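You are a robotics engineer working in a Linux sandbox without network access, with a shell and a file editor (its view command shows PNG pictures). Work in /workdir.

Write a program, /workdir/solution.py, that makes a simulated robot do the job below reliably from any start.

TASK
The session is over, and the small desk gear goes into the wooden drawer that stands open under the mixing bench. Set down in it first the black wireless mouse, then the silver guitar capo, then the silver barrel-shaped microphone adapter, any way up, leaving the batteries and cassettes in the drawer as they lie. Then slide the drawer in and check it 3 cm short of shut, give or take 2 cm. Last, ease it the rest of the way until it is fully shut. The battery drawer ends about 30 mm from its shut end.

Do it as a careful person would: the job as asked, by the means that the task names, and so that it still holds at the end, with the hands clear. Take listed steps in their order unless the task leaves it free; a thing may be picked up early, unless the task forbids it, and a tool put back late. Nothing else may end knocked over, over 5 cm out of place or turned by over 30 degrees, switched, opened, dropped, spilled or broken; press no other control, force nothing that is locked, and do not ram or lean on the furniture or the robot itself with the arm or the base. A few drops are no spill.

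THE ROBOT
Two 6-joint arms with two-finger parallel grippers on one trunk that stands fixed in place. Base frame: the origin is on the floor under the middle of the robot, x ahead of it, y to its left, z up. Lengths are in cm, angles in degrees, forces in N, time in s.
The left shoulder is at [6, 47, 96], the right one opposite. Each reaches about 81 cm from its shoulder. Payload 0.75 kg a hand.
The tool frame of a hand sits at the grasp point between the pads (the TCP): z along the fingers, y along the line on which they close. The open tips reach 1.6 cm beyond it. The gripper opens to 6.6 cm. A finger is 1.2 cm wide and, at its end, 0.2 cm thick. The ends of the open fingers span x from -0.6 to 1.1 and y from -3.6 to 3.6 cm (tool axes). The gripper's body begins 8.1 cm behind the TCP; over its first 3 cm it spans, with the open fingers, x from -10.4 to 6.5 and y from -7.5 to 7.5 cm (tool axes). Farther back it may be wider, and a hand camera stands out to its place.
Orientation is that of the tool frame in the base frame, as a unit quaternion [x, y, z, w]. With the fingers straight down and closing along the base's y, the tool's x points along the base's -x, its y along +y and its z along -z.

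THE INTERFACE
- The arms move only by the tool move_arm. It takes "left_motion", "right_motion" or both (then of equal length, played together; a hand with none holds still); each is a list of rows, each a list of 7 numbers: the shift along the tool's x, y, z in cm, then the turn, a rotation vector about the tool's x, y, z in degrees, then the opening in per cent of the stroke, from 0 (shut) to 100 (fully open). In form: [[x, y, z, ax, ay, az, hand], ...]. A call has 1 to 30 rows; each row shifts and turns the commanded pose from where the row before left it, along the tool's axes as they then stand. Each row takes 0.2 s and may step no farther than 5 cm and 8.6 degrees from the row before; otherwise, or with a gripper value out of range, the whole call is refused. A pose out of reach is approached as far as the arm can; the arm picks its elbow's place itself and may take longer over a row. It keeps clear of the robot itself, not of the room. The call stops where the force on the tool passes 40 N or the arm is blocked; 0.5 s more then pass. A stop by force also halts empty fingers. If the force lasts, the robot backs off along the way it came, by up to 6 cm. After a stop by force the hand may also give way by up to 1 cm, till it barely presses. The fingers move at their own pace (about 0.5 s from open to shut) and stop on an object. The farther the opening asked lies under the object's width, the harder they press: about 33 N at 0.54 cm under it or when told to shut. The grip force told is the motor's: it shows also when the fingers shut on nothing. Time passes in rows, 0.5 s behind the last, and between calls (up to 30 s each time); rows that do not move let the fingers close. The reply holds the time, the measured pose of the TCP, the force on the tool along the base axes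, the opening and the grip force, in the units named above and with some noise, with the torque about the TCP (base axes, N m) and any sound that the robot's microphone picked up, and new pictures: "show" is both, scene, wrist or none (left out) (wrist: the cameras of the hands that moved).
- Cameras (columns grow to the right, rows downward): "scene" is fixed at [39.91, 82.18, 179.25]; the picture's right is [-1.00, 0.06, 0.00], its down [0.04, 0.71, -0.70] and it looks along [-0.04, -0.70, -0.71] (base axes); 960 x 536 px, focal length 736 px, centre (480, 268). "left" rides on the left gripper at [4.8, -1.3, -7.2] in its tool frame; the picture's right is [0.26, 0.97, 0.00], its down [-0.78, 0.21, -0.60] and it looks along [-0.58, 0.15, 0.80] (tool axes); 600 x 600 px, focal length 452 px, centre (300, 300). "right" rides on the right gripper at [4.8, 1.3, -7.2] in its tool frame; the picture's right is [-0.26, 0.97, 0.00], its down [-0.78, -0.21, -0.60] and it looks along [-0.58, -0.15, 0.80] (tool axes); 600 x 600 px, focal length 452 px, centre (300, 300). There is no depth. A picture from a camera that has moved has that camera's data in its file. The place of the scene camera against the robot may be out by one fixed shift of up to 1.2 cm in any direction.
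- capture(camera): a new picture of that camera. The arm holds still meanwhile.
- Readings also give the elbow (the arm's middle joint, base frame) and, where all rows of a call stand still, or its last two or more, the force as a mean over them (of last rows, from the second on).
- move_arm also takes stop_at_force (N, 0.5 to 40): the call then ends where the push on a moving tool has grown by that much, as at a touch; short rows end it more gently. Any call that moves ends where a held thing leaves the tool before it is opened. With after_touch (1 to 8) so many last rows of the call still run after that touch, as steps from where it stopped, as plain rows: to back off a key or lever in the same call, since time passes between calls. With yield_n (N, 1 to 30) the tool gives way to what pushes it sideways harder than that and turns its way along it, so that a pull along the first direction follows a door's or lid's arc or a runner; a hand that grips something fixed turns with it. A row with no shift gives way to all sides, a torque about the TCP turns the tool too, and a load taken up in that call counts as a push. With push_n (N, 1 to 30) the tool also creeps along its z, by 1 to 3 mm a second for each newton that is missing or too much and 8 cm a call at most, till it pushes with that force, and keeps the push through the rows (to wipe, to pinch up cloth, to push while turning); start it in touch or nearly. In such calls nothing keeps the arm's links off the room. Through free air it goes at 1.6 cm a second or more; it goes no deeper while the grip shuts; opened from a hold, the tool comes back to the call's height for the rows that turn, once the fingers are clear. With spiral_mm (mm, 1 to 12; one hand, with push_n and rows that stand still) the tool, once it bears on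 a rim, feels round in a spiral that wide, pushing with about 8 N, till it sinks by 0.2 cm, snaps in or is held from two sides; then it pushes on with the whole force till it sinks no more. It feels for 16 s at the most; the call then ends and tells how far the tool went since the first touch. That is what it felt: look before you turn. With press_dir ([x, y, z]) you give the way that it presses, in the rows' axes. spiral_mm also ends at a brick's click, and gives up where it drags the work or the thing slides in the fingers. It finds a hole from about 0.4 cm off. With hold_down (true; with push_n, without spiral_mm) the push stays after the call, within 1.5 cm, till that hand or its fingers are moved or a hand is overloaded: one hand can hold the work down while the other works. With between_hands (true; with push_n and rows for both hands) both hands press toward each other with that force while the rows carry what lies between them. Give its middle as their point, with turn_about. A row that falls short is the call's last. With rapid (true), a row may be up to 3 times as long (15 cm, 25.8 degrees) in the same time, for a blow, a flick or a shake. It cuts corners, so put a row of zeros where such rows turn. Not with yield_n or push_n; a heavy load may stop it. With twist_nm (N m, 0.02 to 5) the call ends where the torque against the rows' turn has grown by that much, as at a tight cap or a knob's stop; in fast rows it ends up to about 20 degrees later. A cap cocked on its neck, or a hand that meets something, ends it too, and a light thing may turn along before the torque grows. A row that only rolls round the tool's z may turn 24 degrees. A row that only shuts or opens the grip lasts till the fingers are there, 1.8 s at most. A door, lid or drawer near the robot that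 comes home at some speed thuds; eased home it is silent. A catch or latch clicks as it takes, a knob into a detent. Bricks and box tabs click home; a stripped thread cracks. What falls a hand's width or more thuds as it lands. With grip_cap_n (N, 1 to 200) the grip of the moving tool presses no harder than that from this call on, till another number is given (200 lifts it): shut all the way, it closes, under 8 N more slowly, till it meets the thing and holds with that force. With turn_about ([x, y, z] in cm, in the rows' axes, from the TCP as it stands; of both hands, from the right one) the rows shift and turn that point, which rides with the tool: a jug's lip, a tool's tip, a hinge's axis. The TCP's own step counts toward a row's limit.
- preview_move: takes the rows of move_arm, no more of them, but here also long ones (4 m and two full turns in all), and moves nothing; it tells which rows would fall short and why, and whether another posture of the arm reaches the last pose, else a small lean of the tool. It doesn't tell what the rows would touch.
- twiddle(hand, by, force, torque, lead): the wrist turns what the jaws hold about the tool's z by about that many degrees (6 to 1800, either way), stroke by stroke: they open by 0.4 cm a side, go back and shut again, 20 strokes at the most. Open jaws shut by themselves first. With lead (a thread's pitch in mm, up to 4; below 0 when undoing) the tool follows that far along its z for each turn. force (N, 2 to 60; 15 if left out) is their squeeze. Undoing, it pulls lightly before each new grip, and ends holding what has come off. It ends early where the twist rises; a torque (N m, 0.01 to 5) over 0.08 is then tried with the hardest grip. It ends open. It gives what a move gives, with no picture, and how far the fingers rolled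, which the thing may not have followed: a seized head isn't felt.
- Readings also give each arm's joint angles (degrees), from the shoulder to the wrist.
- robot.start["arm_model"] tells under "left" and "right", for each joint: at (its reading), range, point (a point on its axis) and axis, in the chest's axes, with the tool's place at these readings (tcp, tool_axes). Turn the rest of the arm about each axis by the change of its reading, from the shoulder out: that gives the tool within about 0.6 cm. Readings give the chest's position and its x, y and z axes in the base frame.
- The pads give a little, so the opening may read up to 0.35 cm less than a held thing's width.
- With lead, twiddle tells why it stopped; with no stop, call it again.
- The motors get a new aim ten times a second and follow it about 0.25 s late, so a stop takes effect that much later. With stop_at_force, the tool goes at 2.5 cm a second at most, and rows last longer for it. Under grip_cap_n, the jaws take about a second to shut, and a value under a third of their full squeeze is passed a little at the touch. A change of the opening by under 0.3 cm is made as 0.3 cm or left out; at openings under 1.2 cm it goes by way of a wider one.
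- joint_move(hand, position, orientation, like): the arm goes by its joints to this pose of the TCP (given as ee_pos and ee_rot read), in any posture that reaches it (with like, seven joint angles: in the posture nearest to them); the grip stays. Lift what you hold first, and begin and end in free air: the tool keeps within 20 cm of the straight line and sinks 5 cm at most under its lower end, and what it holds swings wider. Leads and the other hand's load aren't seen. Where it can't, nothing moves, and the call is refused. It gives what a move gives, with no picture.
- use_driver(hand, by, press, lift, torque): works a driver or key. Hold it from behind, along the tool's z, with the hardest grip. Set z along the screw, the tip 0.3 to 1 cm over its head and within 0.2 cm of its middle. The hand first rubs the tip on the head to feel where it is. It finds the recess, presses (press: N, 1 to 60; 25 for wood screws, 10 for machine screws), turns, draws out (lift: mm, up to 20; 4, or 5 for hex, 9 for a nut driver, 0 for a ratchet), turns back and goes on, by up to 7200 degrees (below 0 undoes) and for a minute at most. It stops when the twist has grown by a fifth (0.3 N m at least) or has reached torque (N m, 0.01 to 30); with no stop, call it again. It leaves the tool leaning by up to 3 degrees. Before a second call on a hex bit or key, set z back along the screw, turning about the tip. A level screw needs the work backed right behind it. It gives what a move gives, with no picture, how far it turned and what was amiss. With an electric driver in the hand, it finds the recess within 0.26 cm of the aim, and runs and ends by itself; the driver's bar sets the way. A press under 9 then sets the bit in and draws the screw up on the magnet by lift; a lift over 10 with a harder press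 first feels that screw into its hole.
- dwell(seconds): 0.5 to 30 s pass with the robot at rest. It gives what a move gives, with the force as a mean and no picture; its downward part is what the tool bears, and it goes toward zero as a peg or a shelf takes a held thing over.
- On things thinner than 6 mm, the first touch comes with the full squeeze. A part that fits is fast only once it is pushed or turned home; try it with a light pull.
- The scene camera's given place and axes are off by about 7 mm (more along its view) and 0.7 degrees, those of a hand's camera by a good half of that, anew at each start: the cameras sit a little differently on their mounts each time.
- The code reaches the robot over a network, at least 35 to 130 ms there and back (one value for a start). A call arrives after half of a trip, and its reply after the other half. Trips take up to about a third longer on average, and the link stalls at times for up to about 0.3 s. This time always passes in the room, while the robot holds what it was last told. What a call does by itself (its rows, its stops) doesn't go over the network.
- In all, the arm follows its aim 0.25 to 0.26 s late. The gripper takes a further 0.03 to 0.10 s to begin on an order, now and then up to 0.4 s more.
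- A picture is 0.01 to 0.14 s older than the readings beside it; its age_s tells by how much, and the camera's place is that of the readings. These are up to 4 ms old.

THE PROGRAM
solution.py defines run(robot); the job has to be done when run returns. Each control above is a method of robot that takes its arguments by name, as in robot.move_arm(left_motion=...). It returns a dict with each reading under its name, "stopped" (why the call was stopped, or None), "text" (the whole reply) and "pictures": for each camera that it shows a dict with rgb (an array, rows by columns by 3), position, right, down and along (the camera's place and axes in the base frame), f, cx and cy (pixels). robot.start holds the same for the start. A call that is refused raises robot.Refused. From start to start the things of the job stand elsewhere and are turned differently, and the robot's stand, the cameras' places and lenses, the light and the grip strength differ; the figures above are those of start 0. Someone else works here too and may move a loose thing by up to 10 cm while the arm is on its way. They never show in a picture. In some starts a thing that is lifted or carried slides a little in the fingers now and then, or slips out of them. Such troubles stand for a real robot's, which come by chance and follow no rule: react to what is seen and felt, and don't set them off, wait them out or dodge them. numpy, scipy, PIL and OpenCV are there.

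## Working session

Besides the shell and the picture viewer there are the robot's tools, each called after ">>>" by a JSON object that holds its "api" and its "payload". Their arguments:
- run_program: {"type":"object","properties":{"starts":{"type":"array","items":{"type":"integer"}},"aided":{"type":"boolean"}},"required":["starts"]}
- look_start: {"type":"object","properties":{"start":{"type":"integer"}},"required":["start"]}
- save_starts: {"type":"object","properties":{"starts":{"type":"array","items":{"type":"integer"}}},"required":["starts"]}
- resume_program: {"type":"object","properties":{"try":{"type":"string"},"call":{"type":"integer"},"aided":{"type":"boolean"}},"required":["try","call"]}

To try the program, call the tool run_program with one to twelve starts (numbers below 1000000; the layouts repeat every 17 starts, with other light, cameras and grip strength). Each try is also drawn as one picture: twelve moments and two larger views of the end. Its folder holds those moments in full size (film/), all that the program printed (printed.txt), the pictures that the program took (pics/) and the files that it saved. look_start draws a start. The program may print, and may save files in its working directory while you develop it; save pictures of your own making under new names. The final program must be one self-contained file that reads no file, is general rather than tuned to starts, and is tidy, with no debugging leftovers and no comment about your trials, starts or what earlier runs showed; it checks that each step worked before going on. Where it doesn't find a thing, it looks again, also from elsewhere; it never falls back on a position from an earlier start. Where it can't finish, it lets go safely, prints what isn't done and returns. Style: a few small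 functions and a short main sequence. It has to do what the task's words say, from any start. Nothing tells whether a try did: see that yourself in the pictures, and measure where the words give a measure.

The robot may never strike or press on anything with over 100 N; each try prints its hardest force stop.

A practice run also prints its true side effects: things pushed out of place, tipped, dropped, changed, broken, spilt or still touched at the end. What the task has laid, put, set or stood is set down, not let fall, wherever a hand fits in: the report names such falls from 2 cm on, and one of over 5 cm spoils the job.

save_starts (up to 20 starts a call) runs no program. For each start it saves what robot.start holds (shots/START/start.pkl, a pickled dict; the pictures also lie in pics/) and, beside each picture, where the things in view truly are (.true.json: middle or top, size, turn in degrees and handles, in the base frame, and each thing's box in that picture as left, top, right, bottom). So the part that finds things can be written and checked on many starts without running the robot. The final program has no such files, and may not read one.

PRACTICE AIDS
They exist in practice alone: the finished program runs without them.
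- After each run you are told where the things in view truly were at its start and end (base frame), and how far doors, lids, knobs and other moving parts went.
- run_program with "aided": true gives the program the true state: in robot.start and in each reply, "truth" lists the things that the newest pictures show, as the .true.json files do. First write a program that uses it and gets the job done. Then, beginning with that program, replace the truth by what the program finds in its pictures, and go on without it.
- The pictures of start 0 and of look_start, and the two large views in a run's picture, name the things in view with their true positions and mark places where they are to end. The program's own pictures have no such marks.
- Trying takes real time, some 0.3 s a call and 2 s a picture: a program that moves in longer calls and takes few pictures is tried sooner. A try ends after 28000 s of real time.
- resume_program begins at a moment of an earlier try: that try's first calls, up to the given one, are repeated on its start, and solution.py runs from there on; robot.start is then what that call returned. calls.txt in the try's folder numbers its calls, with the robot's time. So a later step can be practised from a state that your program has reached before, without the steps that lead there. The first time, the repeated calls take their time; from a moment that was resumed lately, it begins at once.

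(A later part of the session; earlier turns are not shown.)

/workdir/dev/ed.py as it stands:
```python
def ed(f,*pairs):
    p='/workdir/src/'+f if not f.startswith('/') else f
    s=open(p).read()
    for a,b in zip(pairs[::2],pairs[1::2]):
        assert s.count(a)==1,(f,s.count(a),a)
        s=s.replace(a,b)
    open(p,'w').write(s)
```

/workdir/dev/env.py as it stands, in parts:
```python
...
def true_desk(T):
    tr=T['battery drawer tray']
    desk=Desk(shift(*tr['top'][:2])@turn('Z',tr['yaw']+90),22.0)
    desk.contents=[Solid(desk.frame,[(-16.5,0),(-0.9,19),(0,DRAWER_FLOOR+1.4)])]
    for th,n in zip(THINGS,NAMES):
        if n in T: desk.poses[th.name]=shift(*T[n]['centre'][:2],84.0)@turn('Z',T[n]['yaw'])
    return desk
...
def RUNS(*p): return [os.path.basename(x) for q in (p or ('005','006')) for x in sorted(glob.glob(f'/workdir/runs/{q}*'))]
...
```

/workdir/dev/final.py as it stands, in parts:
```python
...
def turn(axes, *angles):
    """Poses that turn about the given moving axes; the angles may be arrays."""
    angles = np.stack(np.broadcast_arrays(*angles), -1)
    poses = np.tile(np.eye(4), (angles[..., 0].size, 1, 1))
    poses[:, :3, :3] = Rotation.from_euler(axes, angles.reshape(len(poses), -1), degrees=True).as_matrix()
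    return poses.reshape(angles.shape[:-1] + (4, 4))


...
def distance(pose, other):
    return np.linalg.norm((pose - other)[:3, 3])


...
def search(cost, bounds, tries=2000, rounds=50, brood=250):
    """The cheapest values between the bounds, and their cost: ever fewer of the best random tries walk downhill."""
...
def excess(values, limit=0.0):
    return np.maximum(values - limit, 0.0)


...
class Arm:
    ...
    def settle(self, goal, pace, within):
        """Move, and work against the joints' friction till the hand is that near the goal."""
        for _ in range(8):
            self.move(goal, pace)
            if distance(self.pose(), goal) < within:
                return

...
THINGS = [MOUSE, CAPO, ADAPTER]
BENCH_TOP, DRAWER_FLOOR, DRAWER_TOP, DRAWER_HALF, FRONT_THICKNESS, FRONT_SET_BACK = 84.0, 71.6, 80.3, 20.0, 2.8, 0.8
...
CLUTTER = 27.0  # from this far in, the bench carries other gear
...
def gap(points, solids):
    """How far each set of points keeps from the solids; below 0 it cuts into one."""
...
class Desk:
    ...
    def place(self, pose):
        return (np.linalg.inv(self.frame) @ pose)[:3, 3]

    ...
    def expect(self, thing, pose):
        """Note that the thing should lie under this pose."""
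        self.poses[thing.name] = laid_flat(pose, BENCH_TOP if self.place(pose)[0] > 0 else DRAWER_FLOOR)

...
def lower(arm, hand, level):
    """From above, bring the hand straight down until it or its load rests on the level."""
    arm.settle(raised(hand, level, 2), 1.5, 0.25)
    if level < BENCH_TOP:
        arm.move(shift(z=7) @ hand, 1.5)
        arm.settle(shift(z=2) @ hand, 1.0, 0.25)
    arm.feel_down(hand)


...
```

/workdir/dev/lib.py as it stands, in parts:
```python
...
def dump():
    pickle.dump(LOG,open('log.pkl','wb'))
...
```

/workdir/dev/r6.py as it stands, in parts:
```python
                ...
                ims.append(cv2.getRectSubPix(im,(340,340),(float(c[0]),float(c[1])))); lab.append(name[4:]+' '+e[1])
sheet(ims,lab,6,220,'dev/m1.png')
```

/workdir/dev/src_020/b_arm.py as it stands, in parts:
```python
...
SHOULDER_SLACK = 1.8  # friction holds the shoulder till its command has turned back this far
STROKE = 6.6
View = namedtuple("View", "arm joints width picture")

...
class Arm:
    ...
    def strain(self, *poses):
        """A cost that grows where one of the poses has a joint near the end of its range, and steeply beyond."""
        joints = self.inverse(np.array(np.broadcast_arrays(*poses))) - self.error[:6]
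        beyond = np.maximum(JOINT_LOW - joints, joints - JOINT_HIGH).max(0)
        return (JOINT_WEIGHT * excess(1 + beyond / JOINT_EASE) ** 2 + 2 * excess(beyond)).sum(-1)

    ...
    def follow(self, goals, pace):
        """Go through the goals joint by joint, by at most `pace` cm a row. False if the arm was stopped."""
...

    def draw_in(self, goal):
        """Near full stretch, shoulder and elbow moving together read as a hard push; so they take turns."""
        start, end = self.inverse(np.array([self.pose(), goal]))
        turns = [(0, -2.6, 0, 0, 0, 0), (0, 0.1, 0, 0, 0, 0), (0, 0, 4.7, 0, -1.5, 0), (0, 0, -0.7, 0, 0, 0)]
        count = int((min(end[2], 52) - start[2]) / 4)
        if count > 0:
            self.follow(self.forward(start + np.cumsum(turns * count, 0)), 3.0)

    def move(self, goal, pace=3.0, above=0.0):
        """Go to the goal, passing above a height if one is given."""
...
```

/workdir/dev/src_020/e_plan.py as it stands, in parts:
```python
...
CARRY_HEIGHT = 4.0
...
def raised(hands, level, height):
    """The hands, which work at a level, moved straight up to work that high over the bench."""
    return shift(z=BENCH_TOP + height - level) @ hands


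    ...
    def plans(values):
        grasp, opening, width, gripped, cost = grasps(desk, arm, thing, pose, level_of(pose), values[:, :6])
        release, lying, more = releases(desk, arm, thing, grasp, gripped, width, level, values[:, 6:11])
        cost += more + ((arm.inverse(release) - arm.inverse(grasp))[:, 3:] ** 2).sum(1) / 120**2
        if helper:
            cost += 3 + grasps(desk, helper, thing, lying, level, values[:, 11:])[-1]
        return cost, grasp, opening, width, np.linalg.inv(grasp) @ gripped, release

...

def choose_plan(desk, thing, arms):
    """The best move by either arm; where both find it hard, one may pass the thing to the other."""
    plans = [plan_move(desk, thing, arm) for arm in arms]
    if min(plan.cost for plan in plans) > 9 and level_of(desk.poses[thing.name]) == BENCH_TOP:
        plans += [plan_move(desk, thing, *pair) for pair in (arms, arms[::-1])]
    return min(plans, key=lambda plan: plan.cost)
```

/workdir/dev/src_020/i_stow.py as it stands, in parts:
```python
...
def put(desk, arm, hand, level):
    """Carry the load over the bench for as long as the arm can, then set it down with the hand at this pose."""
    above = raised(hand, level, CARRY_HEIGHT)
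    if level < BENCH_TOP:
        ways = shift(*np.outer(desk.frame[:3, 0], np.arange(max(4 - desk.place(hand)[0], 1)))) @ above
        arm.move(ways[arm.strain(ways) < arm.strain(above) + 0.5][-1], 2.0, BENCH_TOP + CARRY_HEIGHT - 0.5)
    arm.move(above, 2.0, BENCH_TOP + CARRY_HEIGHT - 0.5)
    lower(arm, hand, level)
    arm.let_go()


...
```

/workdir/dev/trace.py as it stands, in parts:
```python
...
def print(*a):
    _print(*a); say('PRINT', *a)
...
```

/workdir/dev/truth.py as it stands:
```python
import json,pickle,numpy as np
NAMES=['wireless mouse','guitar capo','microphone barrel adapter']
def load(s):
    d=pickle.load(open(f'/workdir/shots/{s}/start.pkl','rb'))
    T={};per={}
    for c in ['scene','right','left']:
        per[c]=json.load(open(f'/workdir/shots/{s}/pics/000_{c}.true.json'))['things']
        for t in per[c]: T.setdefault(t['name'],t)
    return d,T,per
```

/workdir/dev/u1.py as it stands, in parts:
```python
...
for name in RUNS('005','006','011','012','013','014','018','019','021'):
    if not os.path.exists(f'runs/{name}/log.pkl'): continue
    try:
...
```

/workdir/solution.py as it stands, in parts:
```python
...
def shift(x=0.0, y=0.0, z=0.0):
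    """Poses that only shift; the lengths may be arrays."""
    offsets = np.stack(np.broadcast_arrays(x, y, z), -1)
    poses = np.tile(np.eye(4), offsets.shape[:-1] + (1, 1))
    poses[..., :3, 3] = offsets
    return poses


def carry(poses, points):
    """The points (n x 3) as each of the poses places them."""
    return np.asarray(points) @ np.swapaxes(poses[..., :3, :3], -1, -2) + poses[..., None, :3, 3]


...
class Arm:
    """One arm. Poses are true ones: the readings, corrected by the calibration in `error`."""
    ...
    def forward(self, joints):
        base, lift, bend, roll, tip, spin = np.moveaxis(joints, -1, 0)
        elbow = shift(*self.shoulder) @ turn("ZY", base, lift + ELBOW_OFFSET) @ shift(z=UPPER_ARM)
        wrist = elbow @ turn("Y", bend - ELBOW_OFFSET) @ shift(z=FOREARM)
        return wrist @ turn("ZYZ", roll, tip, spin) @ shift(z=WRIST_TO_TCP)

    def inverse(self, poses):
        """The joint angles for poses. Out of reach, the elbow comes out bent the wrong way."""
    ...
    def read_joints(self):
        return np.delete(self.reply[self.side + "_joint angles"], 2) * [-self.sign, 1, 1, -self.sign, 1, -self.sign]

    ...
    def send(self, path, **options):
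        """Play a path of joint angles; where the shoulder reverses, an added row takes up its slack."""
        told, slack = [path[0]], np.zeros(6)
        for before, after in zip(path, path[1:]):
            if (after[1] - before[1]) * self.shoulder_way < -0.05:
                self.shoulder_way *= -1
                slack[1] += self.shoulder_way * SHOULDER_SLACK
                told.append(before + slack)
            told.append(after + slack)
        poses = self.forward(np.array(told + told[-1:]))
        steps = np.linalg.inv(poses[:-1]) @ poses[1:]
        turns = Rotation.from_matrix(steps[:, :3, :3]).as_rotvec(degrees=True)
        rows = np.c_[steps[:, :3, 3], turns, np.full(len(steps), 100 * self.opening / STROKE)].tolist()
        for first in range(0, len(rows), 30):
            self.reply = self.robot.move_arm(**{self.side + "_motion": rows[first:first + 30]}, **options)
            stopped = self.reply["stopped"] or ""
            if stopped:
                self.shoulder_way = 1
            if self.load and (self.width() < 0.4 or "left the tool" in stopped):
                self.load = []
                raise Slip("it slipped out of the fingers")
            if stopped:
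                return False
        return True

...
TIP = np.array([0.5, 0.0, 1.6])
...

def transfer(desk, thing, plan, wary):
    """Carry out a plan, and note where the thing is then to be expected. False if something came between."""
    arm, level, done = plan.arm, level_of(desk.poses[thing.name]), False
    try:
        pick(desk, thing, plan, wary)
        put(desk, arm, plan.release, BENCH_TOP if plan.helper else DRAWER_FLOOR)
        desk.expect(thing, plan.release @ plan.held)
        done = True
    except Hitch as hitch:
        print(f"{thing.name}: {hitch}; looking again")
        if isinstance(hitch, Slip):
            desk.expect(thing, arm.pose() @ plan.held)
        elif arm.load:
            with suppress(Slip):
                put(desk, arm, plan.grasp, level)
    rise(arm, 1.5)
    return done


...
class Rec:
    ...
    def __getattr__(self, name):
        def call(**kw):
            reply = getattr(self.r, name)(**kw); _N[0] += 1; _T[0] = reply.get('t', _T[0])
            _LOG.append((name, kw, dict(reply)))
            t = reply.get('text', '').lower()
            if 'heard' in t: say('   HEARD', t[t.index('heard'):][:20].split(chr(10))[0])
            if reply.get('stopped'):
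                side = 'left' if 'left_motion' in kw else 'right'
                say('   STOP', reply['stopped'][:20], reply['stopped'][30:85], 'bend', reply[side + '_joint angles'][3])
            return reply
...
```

```bash
cd /workdir && cp dev/final_022.py solution.py && cat > dev/u4.py <<'E'
# top view of the commanded fingertip path of every carry, in the bench frame
import sys; sys.path.insert(0,'dev')
from env import *
S=7; tiles=[]
def px(p): return (int((42-p[1])*S),int((26-p[0])*S))
def canvas():
    im=np.full((50*S,76*S,3),255,np.uint8)
    cv2.rectangle(im,px((26,42)),px((0,-34)),(200,215,230),-1); cv2.rectangle(im,px((0,20)),px((-18.4,-20)),(0,0,0),1); cv2.rectangle(im,px((0,19)),px((-16.5,-0.9)),(220,180,220),-1)
    return im
ims={(s,t):canvas() for s in('left','right') for t in (0,1)}
for name in RUNS(*sys.argv[1:]):
    if not os.path.exists(f'runs/{name}/desk.pkl'): continue
    L=pickle.load(open(f'runs/{name}/log.pkl','rb')); frame=pickle.load(open(f'runs/{name}/desk.pkl','rb'))[0]; err=np.load(f'runs/{name}/cal.npy')
    class R: start=L[0][2]
    arms={s:Arm(R,s) for s in('left','right')}
    for a,e in zip(arms.values(),err): a.error=e
    path=None
    for e in L[1:]:
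        if e[0]=='say':
            if e[1].startswith('transfer'): th,side=e[1].split()[1:3]
            if e[1].startswith(' width'): path=[]
            if path is not None and (e[1].startswith(' feel') or 'looking again' in e[1]):
                if len(path)>3:
                    P=carry(np.linalg.inv(frame),path); im=ims[side,int(th!='mouse')]; c={'mouse':(0,0,0),'capo':(200,0,0),'adapter':(0,140,0)}[th]
                    cv2.polylines(im,[np.array([px(p) for p in P])],False,c,1,cv2.LINE_AA); cv2.circle(im,px(P[0]),3,c,-1)
                path=None
        elif e[0]=='move_arm':
            s='left' if 'left_motion' in e[1] else 'right'; a=arms[s]
            if path is not None:
                T=a.forward(a.read_joints())
                for r in e[1][s+'_motion']:
                    D=shift(*r[:3]); D[:3,:3]=Rotation.from_rotvec(r[3:6],degrees=True).as_matrix(); T=T@D
                    path.append(carry(a.forward(a.inverse(T)+a.error[:6]),[TIP])[0])
            a.reply=e[2]
for (s,t),im in ims.items(): cv2.putText(im,s,(5,20),0,0.6,(0,0,255),2)
cv2.imwrite('dev/m1.png',np.vstack([np.hstack([ims[s,t] for s in('left','right')]) for t in(0,1)]))
E
OMP_NUM_THREADS=1 python dev/u4.py 012 013 021 023
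```

```text
(no output)
```

View /workdir/dev/m1.png

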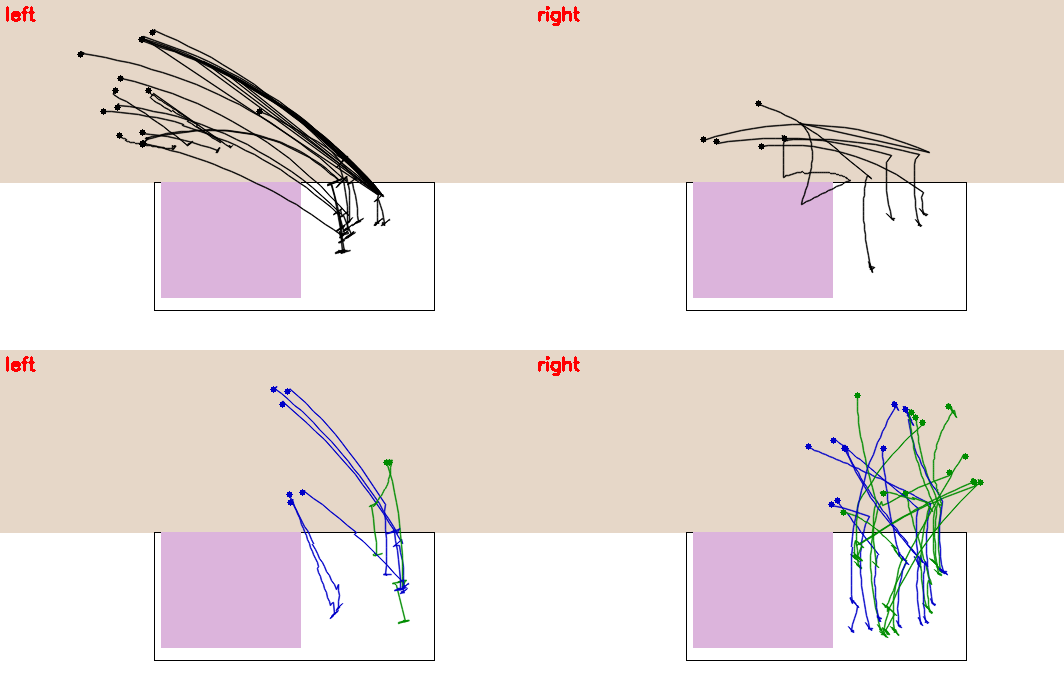

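```bash
cd /workdir && grep -c "slipped" runs/*/printed.txt | grep -v ':0' | sed 's#runs/##; s#/printed.txt##' | tr '\n' ' '; echo; grep -A9 "transfer capo" runs/023_start120/out.txt | cut -c1-150; grep -A7 "transfer mouse" runs/023_start119/out.txt | tail -8 | cut -c1-150; grep -h STOP runs/01[23]*/out.txt runs/02*/out.txt | awk '{print $NF}' | sort -n | tr '\n' ' '
```

```text
011_start40:2 012_start32:1 014_start50:3 014_start54:3 014_start57:3 016_start78:1 018_start101:1 018_start95:1 018_start98:1 019_start103:1 019_start96:1 020_start115:2 022_start118:1 022_start119:1 022_start120:1 
111   257 transfer capo left  cost 7.8 [-7. 36. -0.] w 1.2 3.3 -> (46.9 -6.5 72.5 165 tilt 28) [-11.  26. -26.] wary
111   257 look hover capo
114   265  hover match 0.79 (60.3 8.3 83.7 176)
126   278  feel [ 0.15 -0.01 -0.1 ] [ 9.2 -6.7 -1.7] w 3.27
128   282  width 1.1 32.9
131   288    STOP stopped in row 4 (le the force on the tool passed its limit at 40 N (the rea bend 42.8
144   304  feel [ 0.09 -0.16  0.06] [ 18.7 -26.1  -5.4] w 1.1
149   311 look at [46.87 -6.51 71.6 ]
153   322 find capo (47.2 -6.4 71.6 170) | 0.79(47.2 -6.4 71.7 170) 0.79(47.2 -6.4 71.6 170) 0.56(46.9 -5.8 71.6 -100 flipped)
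153   322 PRINT capo: set down in the drawer
 61   172 transfer mouse left  cost 8.7 [49. 22. -9.] w 5.5 6.6 -> (41.7 -14.9 73.1 -136 tilt 18) [-51.  40. -11.] wary
 61   172 look hover mouse
 64   180  hover match 0.71 (55.6 13.4 83.5 -35)
 76   193  feel [ 0.01 -0.02  0.13] [ 3.4 -4.2  3.6] w 6.59
 78   196  width 5.48 22.0
 97   224  feel [-0.02  0.01 -1.24] [ 16.7 -24.9  -5. ] w 5.33
102   232 look at [ 41.68 -14.94  71.6 ]
106   241 find mouse (41.1 -14.3 71.6 -132) | 0.75(77.0 -13.4 84.8 -129) 0.66(41.1 -14.3 70.8 -132) 0.65(41.1 -14.4 70.9 -131)
33.7 40.2 40.8 41.0 41.5 41.6 41.9 42.1 42.6 42.8 43.0 43.7 44.3 44.6 50.6 92.2 96.1 96.7 97.0 99.8 106.5 106.6 
```

```bash
cd /workdir && cp -r src dev/src_022 && python - <<'E'
import sys; sys.path.insert(0,'dev')
from ed import ed
ed('b_arm.py','''STROKE = 6.6
''','''DRAW_IN = np.array([(0, -2.6, 0, 0, 0, 0), (0, 0.1, 0, 0, 0, 0), (0, 0, 4.7, 0, -1.5, 0), (0, 0, -0.7, 0, 0, 0)])
STROKE = 6.6
''','''    def draw_in(self, goal):
        """Near full stretch, shoulder and elbow moving together read as a hard push; so they take turns."""
        start, end = self.inverse(np.array([self.pose(), goal]))
        turns = [(0, -2.6, 0, 0, 0, 0), (0, 0.1, 0, 0, 0, 0), (0, 0, 4.7, 0, -1.5, 0), (0, 0, -0.7, 0, 0, 0)]
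        count = int((min(end[2], 52) - start[2]) / 4)
        if count > 0:
            self.follow(self.forward(start + np.cumsum(turns * count, 0)), 3.0)
''','''    def legs(self, start, goal):
        """The joint angles at the poses, and how many turns of drawing in a move between them begins with."""
        start, end = self.inverse(np.array(np.broadcast_arrays(start, goal)))
        return start, end, excess((np.minimum(end[..., 2], 52) - start[..., 2]) // 4).astype(int)

    def draw_in(self, goal):
        """Near full stretch, shoulder and elbow moving together read as a hard push; so they take turns."""
        start, _, count = self.legs(self.pose(), goal)
        if count:
            self.follow(self.forward(start + np.cumsum(np.tile(DRAW_IN, (count, 1)), 0)), 3.0)

    def course(self, start, goal):
        """Poses that the hand passes on a move between these."""
        start, end, count = self.legs(start, goal)
        drawn = start + count[..., None] * DRAW_IN.sum(0)
        return self.forward(np.concatenate([np.linspace(start, drawn, 4), np.linspace(drawn, end, 9)[1:]]))
''')
ed('e_plan.py','''def choose_plan(''','''def way_point(desk, arm, start, goal):
    """A hand pose to pass between two, so that a load stays well over the bench and off what the drawer holds."""
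    bearing = np.degrees(np.arctan2(*(goal[:3, 3] - arm.shoulder)[1::-1]))
    pivot = shift(*arm.shoulder) @ turn("Z", bearing)

    def poses(values):
        return pivot @ turn("Z", values[:, 0]) @ shift(values[:, 1]) @ np.linalg.inv(pivot) @ goal

    def cost(values):
        tips = carry(np.concatenate([arm.course(start, poses(values)), arm.course(poses(values), goal)]), [TIP])
        depth, lengths = carry(np.linalg.inv(desk.frame), tips)[..., 0, 0], np.linalg.norm(np.diff(tips, axis=0), axis=3)
        beside = gap(tips * (1, 1, 0), desk.contents)
        risk = np.clip(1 - depth / 9, 0, 1) * (1 + excess(1 - excess(beside) / 9)) + excess(depth, CLUTTER - 7) + 0.1
        return ((risk[1:] + risk[:-1]) * lengths[..., 0]).sum(0) / 2 + 0.5 * arm.strain(poses(values))

    return poses(search(cost, [(-40, 40), (-10, 25)], 500, 12, 60)[0][None])[0]


def choose_plan(''')
ed('i_stow.py','''    above = raised(hand, level, CARRY_HEIGHT)
    if level < BENCH_TOP:
        ways = shift(*np.outer(desk.frame[:3, 0], np.arange(max(4 - desk.place(hand)[0], 1)))) @ above
        arm.move(ways[arm.strain(ways) < arm.strain(above) + 0.5][-1], 2.0, BENCH_TOP + CARRY_HEIGHT - 0.5)
    arm.move(above, 2.0, BENCH_TOP + CARRY_HEIGHT - 0.5)
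''','''    above = raised(hand, level, CARRY_HEIGHT)
    for pose in (way_point(desk, arm, arm.pose(), above), above):
        arm.move(pose, 2.0, BENCH_TOP + CARRY_HEIGHT - 0.5)
''')
E
cat > dev/u5.py <<'E'
# old and new carry courses for plans on the true layouts
import sys; sys.path.insert(0,'dev')
from env import *
S=7
def px(p): return (int((42-p[1])*S),int((26-p[0])*S))
def canvas():
    im=np.full((50*S,76*S,3),255,np.uint8)
    cv2.rectangle(im,px((26,42)),px((0,-34)),(200,215,230),-1); cv2.rectangle(im,px((0,20)),px((-18.4,-20)),(0,0,0),1); cv2.rectangle(im,px((0,19)),px((-16.5,-0.9)),(220,180,220),-1)
    return im
ims={(k,t):canvas() for k in('old','new') for t in (0,1)}
class R: start={}
arms=[Arm(R,s) for s in('left','right')]
f='dev/plans.pkl'
if 'plan' in sys.argv:
    PL=[]
    for s in range(17):
        desk=true_desk(load(s)[1])
        for th in THINGS:
            if th.name not in desk.poses: continue
            for _ in range(3):
                p=choose_plan(desk,th,arms); desk.expect(th,p.release@p.held)
                PL.append((s,th.name,desk.frame,p.arm.side,bool(p.helper),p.cost,p.grasp,p.release))
                if not p.helper: break
    pickle.dump(PL,open(f,'wb'))
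PL=pickle.load(open(f,'rb')); tot={'old':[],'new':[]}
for s,n,frame,side,relay,cost,grasp,release in PL:
    desk=true_desk(load(s)[1]); arm=arms[side=='right']; level=BENCH_TOP if relay else DRAWER_FLOOR
    start=raised(grasp,BENCH_TOP,3.5); above=raised(release,level,CARRY_HEIGHT)
    ways = shift(*np.outer(desk.frame[:3, 0], np.arange(max(4 - desk.place(release)[0], 1)))) @ above
    t0=time.time(); V={'old':ways[arm.strain(ways) < arm.strain(above) + 0.5][-1],'new':way_point(desk,arm,start,above)}; dt=time.time()-t0
    for k,v in V.items():
        P=carry(np.linalg.inv(frame),carry(np.concatenate([arm.course(start,v),arm.course(v,above)]),[TIP])[:,0])
        Q=np.vstack([np.linspace(a,b,10,endpoint=False) for a,b in zip(P,P[1:])]); L=np.linalg.norm(np.diff(Q,axis=0),axis=1)
        tot[k].append((L.sum(),L[Q[1:,0]<4].sum(),L[Q[1:,0]<0].sum(),L[(Q[1:,0]<5)&(Q[1:,1]>-2)].sum(),arm.strain(v),arm.inverse(v)[2],P[:,2].max(),P[:,0].max()))
        c={'mouse':(0,0,0),'capo':(200,0,0),'adapter':(0,140,0)}[n]; im=ims[k,int(n!='mouse')]
        cv2.polylines(im,[np.array([px(p) for p in P])],False,c,1,cv2.LINE_AA); cv2.circle(im,px(P[0]),3,c,-1)
print('relays',sum(p[4] for p in PL),'cost mean %.1f max %.1f'%(np.mean([p[5] for p in PL]),max(p[5] for p in PL)),'t',round(dt,2)); print('len, x<4, x<0, by cells, strain, bend, top, deepest')
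for k in tot: print(k,np.mean(tot[k],0),np.max(tot[k],0),'min bend %.0f'%np.min(tot[k],0)[5])
for (k,t),im in ims.items(): cv2.putText(im,k,(5,20),0,0.6,(0,0,255),2)
cv2.imwrite('dev/m1.png',np.vstack([np.hstack([ims[k,t] for k in('old','new')]) for t in(0,1)]))
E
OMP_NUM_THREADS=1 timeout 570 python dev/u5.py plan
```

```text
relays 5 cost mean 5.2 max 16.8 t 0.08
len, x<4, x<0, by cells, strain, bend, top, deepest
old [27.5 14.8  9.8  2.4  0.3 47.5 89.5 10.5] [47.1 27.9 18.4 20.8  1.1 77.2 90.5 21.8] min bend 38
new [28.7 13.8  9.5  1.3  0.2 54.  89.2 11.3] [62.8 22.5 17.6 10.1  3.3 94.2 91.6 21.8] min bend 24
```

View /workdir/dev/m1.png

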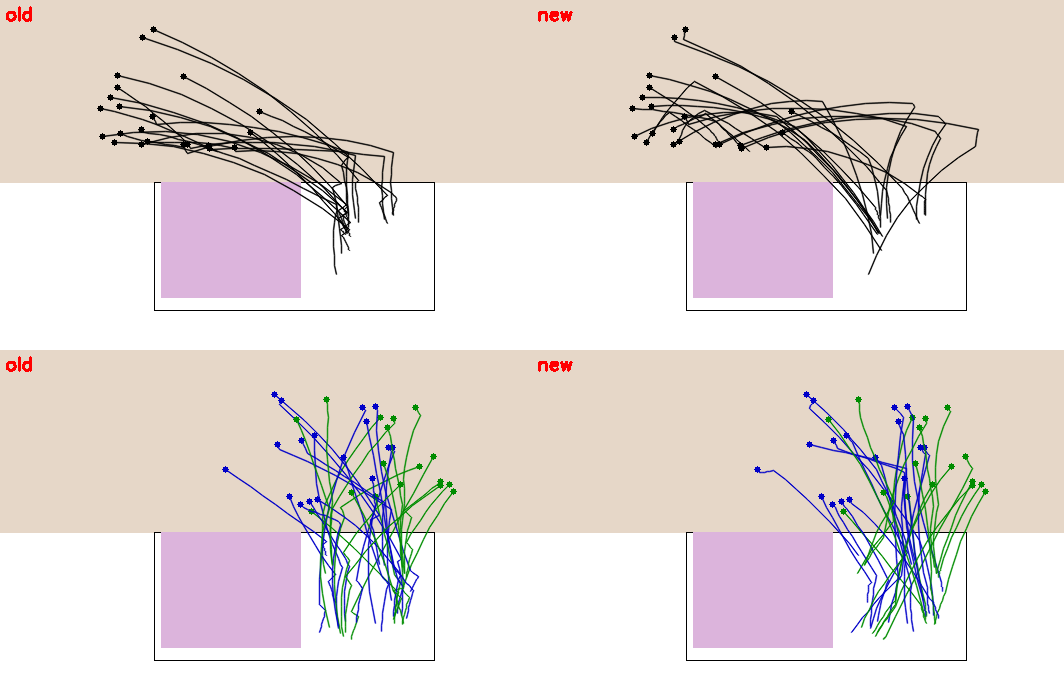

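```bash
cd /workdir && python - <<'E'
import sys; sys.path.insert(0,'dev')
from ed import ed
ed('e_plan.py','''        tips = carry(np.concatenate([arm.course(start, poses(values)), arm.course(poses(values), goal)]), [TIP])
        depth, lengths = carry(np.linalg.inv(desk.frame), tips)[..., 0, 0], np.linalg.norm(np.diff(tips, axis=0), axis=3)
        beside = gap(tips * (1, 1, 0), desk.contents)
        risk = np.clip(1 - depth / 9, 0, 1) * (1 + excess(1 - excess(beside) / 9)) + excess(depth, CLUTTER - 7) + 0.1
        return ((risk[1:] + risk[:-1]) * lengths[..., 0]).sum(0) / 2 + 0.5 * arm.strain(poses(values))
''','''        tips = carry(np.concatenate([arm.course(start, poses(values)), arm.course(poses(values), goal)]), [TIP])
        depth, beside = carry(np.linalg.inv(desk.frame), tips)[..., 0, 0], gap(tips * (1, 1, 0), desk.contents)
        risk = np.clip(1 - depth / 9, 0, 1) * (2 - beside / 9) + excess(depth, CLUTTER - 7) + 0.15
        steps = np.linalg.norm(np.diff(tips, axis=0), axis=(2, 3))
        return (steps * (risk[1:] + risk[:-1]) / 2).sum(0) + 1.5 * arm.strain(poses(values))
''')
E
OMP_NUM_THREADS=1 python dev/u5.py; cat > dev/u6.py <<'E'
# timeline of carries: per call the time, bench x and height of the fingertips
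import sys; sys.path.insert(0,'dev')
from env import *
n=0; H=[]
for name in RUNS(*sys.argv[1:]):
    L=pickle.load(open(f'runs/{name}/log.pkl','rb')); frame=pickle.load(open(f'runs/{name}/desk.pkl','rb'))[0]; err=np.load(f'runs/{name}/cal.npy')
    class R: start=L[0][2]
    arms={s:Arm(R,s) for s in('left','right')}
    for a,e in zip(arms.values(),err): a.error=e
    path=None
    for e in L[1:]:
        if e[0]=='say':
            if e[1].startswith(' width'): path=[(t,9,84)]
            if path is not None and e[1].startswith(' feel'):
                P=np.array(path); P[:,0]-=P[0,0]; ts=np.arange(0,P[-1,0],0.1); x,z=(np.interp(ts,P[:,0],P[:,i]) for i in(1,2))
                if P[-1,2]<80:
                    H.append((P[-1,0],0.1*((x<1)&(z>P[-1,2]+5)).sum())); n+=1
                    if n%4==1: print(' '.join('%.1f:%.0f,%.1f'%(a,b,c) for a,b,c in P[1:] if c>P[-1,2]+1.5))
                path=None
        elif e[0]=='move_arm':
            a=arms['left' if 'left_motion' in e[1] else 'right']; a.reply=e[2]; t=e[2]['t']
            if path is not None: path.append((t,*carry(np.linalg.inv(frame)@a.pose(),[TIP])[0,[0,2]]))
print(n,'carry time, over the drop',np.mean(H,0),np.max(H,0))
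E
OMP_NUM_THREADS=1 python dev/u6.py 013 023
```

```text
relays 5 cost mean 5.2 max 16.8 t 0.09
len, x<4, x<0, by cells, strain, bend, top, deepest
old [27.5 14.8  9.8  2.4  0.3 47.5 89.5 10.5] [47.1 27.9 18.4 20.8  1.1 77.2 90.5 21.8] min bend 38
new [28.5 13.8  9.5  1.3  0.1 55.4 89.2 11.2] [57.8 22.5 17.7 10.1  1.1 94.4 90.5 21.8] min bend 36
1.6:10,85.8 4.8:3,88.8 8.4:2,88.6 11.2:-6,88.9 12.6:-7,86.9 13.6:-7,86.0 14.8:-7,86.2 15.8:-7,86.2 18.0:-7,79.1 20.0:-7,73.8
1.8:18,86.4 7.2:16,88.3 11.1:4,89.9 13.7:-6,90.3 15.1:-6,88.0 16.3:-6,87.8 17.3:-6,87.8 19.2:-6,80.6 21.2:-6,75.1 22.4:-6,75.1 23.4:-6,75.4 24.6:-6,75.3 25.6:-6,75.0 26.5:-6,74.6
1.6:18,86.3 5.4:17,87.8 12.0:7,89.7 15.8:4,89.9 19.2:-6,89.2 20.7:-6,87.8 21.7:-6,87.4 23.5:-6,80.1 25.5:-6,75.0 26.5:-6,74.7
1.8:21,86.6 8.0:-2,89.1 10.3:-3,88.7 12.3:-6,90.1 13.7:-6,88.8 14.7:-6,87.3 16.7:-6,79.8 18.5:-6,75.1 19.5:-6,74.8
1.8:18,86.9 4.0:18,86.7 10.4:-10,90.0 13.6:-11,90.0 15.3:-14,89.6 16.9:-14,87.8 17.9:-14,87.0 19.6:-14,80.0 21.6:-14,74.8 22.6:-14,74.4
1.8:17,86.8 7.6:4,89.2 10.2:-4,89.0 11.6:-5,86.8 12.6:-4,86.6 14.6:-4,79.5 16.6:-5,74.0 17.8:-5,73.9 18.8:-5,74.2 20.0:-4,74.1 20.9:-5,73.6 21.9:-4,73.4
24 carry time, over the drop [31.2 11.6] [38.  17.1]
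```

```bash
cd /workdir && cat > dev/u7.py <<'E'
# sideways offset from the final place at the end of each call of a descent into the drawer
import sys; sys.path.insert(0,'dev')
from env import *
A=[]
for name in RUNS(*sys.argv[1:]):
    L=pickle.load(open(f'runs/{name}/log.pkl','rb')); frame=pickle.load(open(f'runs/{name}/desk.pkl','rb'))[0]; err=np.load(f'runs/{name}/cal.npy')
    class R: start=L[0][2]
    arms={s:Arm(R,s) for s in('left','right')}
    for a,e in zip(arms.values(),err): a.error=e
    path=None
    for e in L[1:]:
        if e[0]=='say':
            if e[1].startswith(' width'): path=[]
            if path is not None and e[1].startswith(' feel'):
                off=np.array(e[1].split('[')[1].split(']')[0].split(),float); P=np.array(path); P=(P-(P[-1]-off))@frame[:3,:3]
                if path[-1][2]<80:
                    top=np.where((P[:,2]>12.5)&(np.hypot(P[:,0],P[:,1])<2))[0]; mid=P[(P[:,2]>4.5)&(P[:,2]<11)]
                    if len(top) and len(mid): A.append([*P[top[0],:2],*P[top[min(1,len(top)-1)],:2],*P[top[-1],:2],*mid[0,:2],len(top)])
                path=None
        elif e[0]=='move_arm':
            a=arms['left' if 'left_motion' in e[1] else 'right']; a.reply=e[2]
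            if path is not None: path.append(a.pose()[:3,3])
A=np.array(A); np.set_printoptions(precision=2); print(len(A),'x,y after: first call at top | second | last | halfway down | calls'); print('rms',np.sqrt((A**2).mean(0))); print('max',A.max(0)); print('min',A.min(0))
E
OMP_NUM_THREADS=1 python dev/u7.py 012 013 018 019 021 023
```

```text
64 x,y after: first call at top | second | last | halfway down | calls
rms [0.5  0.2  0.15 0.17 0.09 0.07 0.19 0.21 4.03]
max [1.6  0.35 0.85 0.98 0.22 0.18 0.59 0.48 9.  ]
min [-0.2  -0.67 -0.17 -0.26 -0.19 -0.2  -0.26 -0.59  2.  ]
```

```bash
cd /workdir && python - <<'E'
import sys; sys.path.insert(0,'dev')
from ed import ed
ed('b_arm.py','''        """Move, and work against the joints' friction till the hand is that near the goal."""''','''        """Move, and work against the joints' friction till the hand is that near the goal, or so along each axis."""''',
'''            if distance(self.pose(), goal) < within:''','''            if np.linalg.norm((self.pose() - goal)[:3, 3] / within) < 1:''')
ed('i_stow.py','''    arm.settle(raised(hand, level, 2), 1.5, 0.25)
    if level < BENCH_TOP:
        arm.move(shift(z=7) @ hand, 1.5)
        arm.settle(shift(z=2) @ hand, 1.0, 0.25)
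''','''    if level < BENCH_TOP:
        arm.settle(raised(hand, level, 2), 2.0, (0.55, 0.55, 3))
        arm.move(shift(z=7) @ hand, 2.0)
    arm.settle(shift(z=2) @ hand, 1.3, 0.25)
''')
E
dev/build.sh; awk 'length>120' dev/final.py
```

```text
1198 solution.py
```

>>> {"api": "run_program", "payload": {"starts": [136,137,131]}}

```text
start 136: the program ran to its end; ended at 543 s after 255 calls; force stops 0; side effects: none; picture: runs/024_start136/film.png
truly, at the start (base frame, cm): wireless mouse middle [60.1, 19.6, 85.5], turned 148.0 degrees; battery drawer tray top [49.8, -8.0, 71.6], turned -90.0 degrees; guitar capo middle [64.0, -11.7, 84.6], turned 72.0 degrees; microphone barrel adapter middle [66.6, -20.2, 84.9], turned -169.0 degrees; battery drawer middle [44.0, -8.0, 73.6], slid to 22.0 (shut 0.0, open 30.0); rechargeable cell middle [34.5, -6.2, 72.3], turned -81.0 degrees; rechargeable cell middle [37.9, -5.7, 72.3], turned -81.0 degrees; rechargeable cell middle [41.0, -6.0, 72.3], turned -93.0 degrees; rechargeable cell middle [44.2, -5.7, 72.3], turned -83.0 degrees; adapter drawer middle [66.1, 82.0, 73.6], slid to 0.0 (shut 0.0, open 30.0); rechargeable cell middle [34.7, 1.3, 72.3], turned -90.0 degrees; rechargeable cell middle [37.9, 1.2, 72.3], turned -81.0 degrees; rechargeable cell middle [47.2, -6.2, 72.3], turned -85.0 degrees; rechargeable cell middle [41.5, 1.3, 72.3], turned -94.0 degrees
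truly, at the end (base frame, cm): wireless mouse middle [65.0, -14.6, 73.1], turned 49.0 degrees; guitar capo middle [58.8, -19.4, 72.2], turned 180.0 degrees; microphone barrel adapter middle [67.3, -24.0, 72.5], turned 141.0 degrees; battery drawer middle [66.0, -8.0, 73.6], slid to -0.0 (shut 0.0, open 30.0); arranger keyboard pitch bend lever middle [39.0, -55.0, 74.1], turned to -0.0 degrees (shut 0.0, open 42.0); arranger keyboard octave two c key middle [38.7, -61.2, 74.3], turned to -0.0 degrees (shut 0.0, open 3.0); arranger keyboard octave two c sharp key middle [41.7, -62.5, 75.2], turned to -0.0 degrees (shut 0.0, open 3.0); arranger keyboard octave two d key middle [38.1, -63.6, 74.3], turned to -0.0 degrees (shut 0.0, open 3.0); arranger keyboard octave two d sharp key middle [41.7, -64.7, 75.2], turned to -0.0 degrees (shut 0.0, open 3.0); arranger keyboard octave two e key middle [38.7, -66.0, 74.3], turned to -0.0 degrees (shut 0.0, open 3.0); keyboard volume knob middle [53.0, -51.0, 77.4], turned to 135.0 degrees (shut 0.0, open 270.0); arranger keyboard octave two f key middle [38.7, -67.9, 74.3], turned to -0.0 degrees (shut 0.0, open 3.0); arranger keyboard record button middle [53.0, -57.5, 76.9], slid to -0.0 (shut 0.0, open 0.3); arranger keyboard octave two f sharp key middle [41.7, -69.2, 75.2], turned to -0.0 degrees (shut 0.0, open 3.0); arranger keyboard octave two g key middle [38.1, -70.3, 74.3], turned to -0.0 degrees (shut 0.0, open 3.0); arranger keyboard playback button middle [53.0, -62.3, 76.9], slid to -0.0 (shut 0.0, open 0.3)
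truly, parts that move: battery drawer slides from 0 (shut) to 300 (open) mm: 220 at the start, -0 to 220 on the way, -0 at the end; adapter drawer slides from 0 (shut) to 300 (open) mm: 0 at the start, 0 to 0 on the way, 0 at the end; arranger keyboard pitch bend lever turns from 0 (shut) to 42 (open) degrees: -0 at the start, -0 to -0 on the way, -0 at the end; arranger keyboard octave two c key turns from 0 (shut) to 3 (open) degrees: -0 at the start, -0 to -0 on the way, -0 at the end; arranger keyboard octave two c sharp key turns from 0 (shut) to 3 (open) degrees: -0 at the start, -0 to -0 on the way, -0 at the end; arranger keyboard octave two d key turns from 0 (shut) to 3 (open) degrees: -0 at the start, -0 to -0 on the way, -0 at the end; arranger keyboard octave two d sharp key turns from 0 (shut) to 3 (open) degrees: -0 at the start, -0 to -0 on the way, -0 at the end; arranger keyboard octave two e key turns from 0 (shut) to 3 (open) degrees: -0 at the start, -0 to -0 on the way, -0 at the end
mouse: set down in the drawer
capo: set down in the drawer
adapter: set down in the drawer
drawer: halted 3.3 cm short of shut
drawer: shut

start 137: the program ran to its end; ended at 522 s after 246 calls; force stops 1, the hardest at 42 N; side effects: none; picture: runs/024_start137/film.png
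truly, at the start (base frame, cm): wireless mouse middle [74.9, 28.6, 85.5], turned 114.0 degrees; guitar capo middle [59.7, 8.2, 84.6], turned 177.0 degrees; microphone barrel adapter middle [61.1, -15.1, 84.9], turned 52.0 degrees; battery drawer middle [49.0, 7.0, 73.6], slid to 22.0 (shut 0.0, open 30.0); rechargeable cell middle [39.8, 22.8, 72.3], turned -94.0 degrees; rechargeable cell middle [39.7, 16.3, 72.3], turned -90.0 degrees; rechargeable cell middle [43.2, 23.2, 72.3], turned -101.0 degrees; rechargeable cell middle [42.9, 16.2, 72.3], turned -81.0 degrees; rechargeable cell middle [46.4, 23.0, 72.3], turned -85.0 degrees; rechargeable cell middle [46.5, 16.3, 72.3], turned -94.0 degrees; rechargeable cell middle [39.5, 8.8, 72.3], turned -81.0 degrees; rechargeable cell middle [49.7, 22.9, 72.3], turned -81.0 degrees; rechargeable cell middle [42.9, 9.3, 72.3], turned -81.0 degrees; rechargeable cell middle [49.4, 16.2, 72.3], turned -99.0 degrees; rechargeable cell middle [46.0, 9.0, 72.3], turned -93.0 degrees; rechargeable cell middle [52.8, 22.8, 72.3], turned -82.0 degrees
truly, at the end (base frame, cm): battery drawer middle [71.0, 7.0, 73.6], slid to -0.0 (shut 0.0, open 30.0); arranger keyboard octave two d key middle [43.1, -48.6, 74.3], turned to -0.0 degrees (shut 0.0, open 3.0); arranger keyboard octave two e key middle [43.7, -51.0, 74.3], turned to -0.0 degrees (shut 0.0, open 3.0); arranger keyboard octave two g key middle [43.1, -55.3, 74.3], turned to -0.0 degrees (shut 0.0, open 3.0); arranger keyboard octave two f key middle [43.7, -52.9, 74.3], turned to -0.0 degrees (shut 0.0, open 3.0); arranger keyboard octave two c key middle [43.7, -46.2, 74.3], turned to -0.0 degrees (shut 0.0, open 3.0); arranger keyboard octave two a key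 middle [43.1, -57.5, 74.3], turned to -0.0 degrees (shut 0.0, open 3.0); arranger keyboard octave two d sharp key middle [46.7, -49.7, 75.2], turned to -0.0 degrees (shut 0.0, open 3.0); arranger keyboard octave two f sharp key middle [46.7, -54.2, 75.2], turned to -0.0 degrees (shut 0.0, open 3.0); arranger keyboard octave two c sharp key middle [46.7, -47.5, 75.2], turned to -0.0 degrees (shut 0.0, open 3.0); arranger keyboard octave two g sharp key middle [46.7, -56.4, 75.2], turned to -0.0 degrees (shut 0.0, open 3.0); arranger keyboard octave two b key middle [43.7, -59.9, 74.3], turned to -0.0 degrees (shut 0.0, open 3.0); arranger keyboard octave two a sharp key middle [46.7, -58.7, 75.2], turned to -0.0 degrees (shut 0.0, open 3.0); arranger keyboard octave three c key middle [43.7, -61.9, 74.3], turned to -0.0 degrees (shut 0.0, open 3.0); arranger keyboard pitch bend lever middle [44.0, -40.0, 74.1], turned to -0.0 degrees (shut 0.0, open 42.0); arranger keyboard octave three d key middle [43.1, -64.2, 74.3], turned to -0.0 degrees (shut 0.0, open 3.0)
truly, parts that move: battery drawer slides from 0 (shut) to 300 (open) mm: 220 at the start, -0 to 220 on the way, -0 at the end; arranger keyboard pitch bend lever turns from 0 (shut) to 42 (open) degrees: -0 at the start, -0 to -0 on the way, -0 at the end; arranger keyboard octave two c key turns from 0 (shut) to 3 (open) degrees: -0 at the start, -0 to -0 on the way, -0 at the end; arranger keyboard playback button slides from 0 (shut) to 3 (open) mm: -0 at the start, -0 to -0 on the way, -0 at the end; arranger keyboard octave two d key turns from 0 (shut) to 3 (open) degrees: -0 at the start, -0 to -0 on the way, -0 at the end; arranger keyboard octave two e key turns from 0 (shut) to 3 (open) degrees: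 -0 at the start, -0 to -0 on the way, -0 at the end; arranger keyboard octave two f key turns from 0 (shut) to 3 (open) degrees: -0 at the start, -0 to -0 on the way, -0 at the end; arranger keyboard octave two g key turns from 0 (shut) to 3 (open) degrees: -0 at the start, -0 to -0 on the way, -0 at the end
mouse: set down in the drawer
capo: set down in the drawer
adapter: set down in the drawer
drawer: halted 3.3 cm short of shut
drawer: shut

start 131: the program ran to its end; ended at 975 s after 449 calls; force stops 1, the hardest at 51 N; side effects: none; picture: runs/024_start131/film.png
truly, at the start (base frame, cm): wireless mouse middle [62.3, 9.1, 85.5], turned 157.0 degrees; battery drawer tray top [54.8, -13.0, 71.6], turned -90.0 degrees; guitar capo middle [68.4, -16.9, 84.6], turned 99.0 degrees; microphone barrel adapter middle [70.5, -27.0, 84.9], turned 133.0 degrees; battery drawer middle [49.0, -13.0, 73.6], slid to 22.0 (shut 0.0, open 30.0); rechargeable cell middle [39.5, -11.2, 72.3], turned -81.0 degrees; rechargeable cell middle [42.9, -10.7, 72.3], turned -81.0 degrees; rechargeable cell middle [46.0, -11.0, 72.3], turned -93.0 degrees; rechargeable cell middle [49.2, -10.7, 72.3], turned -83.0 degrees; rechargeable cell middle [52.2, -11.2, 72.3], turned -85.0 degrees; rechargeable cell middle [39.7, -3.7, 72.3], turned -90.0 degrees; cassette middle [60.9, -25.0, 72.1], turned -88.0 degrees; rechargeable cell middle [42.9, -3.8, 72.3], turned -81.0 degrees; rechargeable cell middle [46.5, -3.7, 72.3], turned -94.0 degrees; rechargeable cell middle [49.4, -3.8, 72.3], turned -99.0 degrees; arranger keyboard pitch bend lever middle [44.0, -60.0, 74.1], turned to -0.0 degrees (shut 0.0, open 42.0)
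truly, at the end (base frame, cm): battery drawer middle [71.0, -13.0, 73.6], slid to -0.0 (shut 0.0, open 30.0); arranger keyboard pitch bend lever middle [44.0, -60.0, 74.1], turned to -0.0 degrees (shut 0.0, open 42.0); arranger keyboard octave two c key middle [43.7, -66.2, 74.3], turned to -0.0 degrees (shut 0.0, open 3.0); arranger keyboard octave two d key middle [43.1, -68.6, 74.3], turned to -0.0 degrees (shut 0.0, open 3.0); arranger keyboard octave two c sharp key middle [46.7, -67.5, 75.2], turned to -0.0 degrees (shut 0.0, open 3.0); arranger keyboard octave two d sharp key middle [46.7, -69.7, 75.2], turned to -0.0 degrees (shut 0.0, open 3.0); keyboard volume knob middle [58.0, -56.0, 77.4], turned to 135.0 degrees (shut 0.0, open 270.0); arranger keyboard octave two e key middle [43.7, -71.0, 74.3], turned to -0.0 degrees (shut 0.0, open 3.0); arranger keyboard octave two f key middle [43.7, -72.9, 74.3], turned to -0.0 degrees (shut 0.0, open 3.0); arranger keyboard record button middle [58.0, -62.5, 76.9], slid to -0.0 (shut 0.0, open 0.3); arranger keyboard octave two f sharp key middle [46.7, -74.2, 75.2], turned to -0.0 degrees (shut 0.0, open 3.0); arranger keyboard octave two g key middle [43.1, -75.3, 74.3], turned to -0.0 degrees (shut 0.0, open 3.0)
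truly, parts that move: battery drawer slides from 0 (shut) to 300 (open) mm: 220 at the start, -0 to 220 on the way, -0 at the end; arranger keyboard pitch bend lever turns from 0 (shut) to 42 (open) degrees: -0 at the start, -0 to -0 on the way, -0 at the end; arranger keyboard octave two c key turns from 0 (shut) to 3 (open) degrees: -0 at the start, -0 to -0 on the way, -0 at the end; arranger keyboard octave two d key turns from 0 (shut) to 3 (open) degrees: -0 at the start, -0 to -0 on the way, -0 at the end; arranger keyboard octave two c sharp key turns from 0 (shut) to 3 (open) degrees: -0 at the start, -0 to -0 on the way, -0 at the end; arranger keyboard octave two d sharp key turns from 0 (shut) to 3 (open) degrees: -0 at the start, -0 to -0 on the way, -0 at the end; arranger keyboard octave two e key turns from 0 (shut) to 3 (open) degrees: -0 at the start, -0 to -0 on the way, -0 at the end; arranger keyboard octave two f key turns from 0 (shut) to 3 (open) degrees: -0 at the start, -0 to -0 on the way, -0 at the end
mouse: it slipped out of the fingers; looking again
mouse: it no longer seems to lie there; looking again
mouse: set down in the drawer, but not seen there
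capo: set down in the drawer
adapter: set down in the drawer
drawer: halted 2.6 cm short of shut
drawer: shut
```

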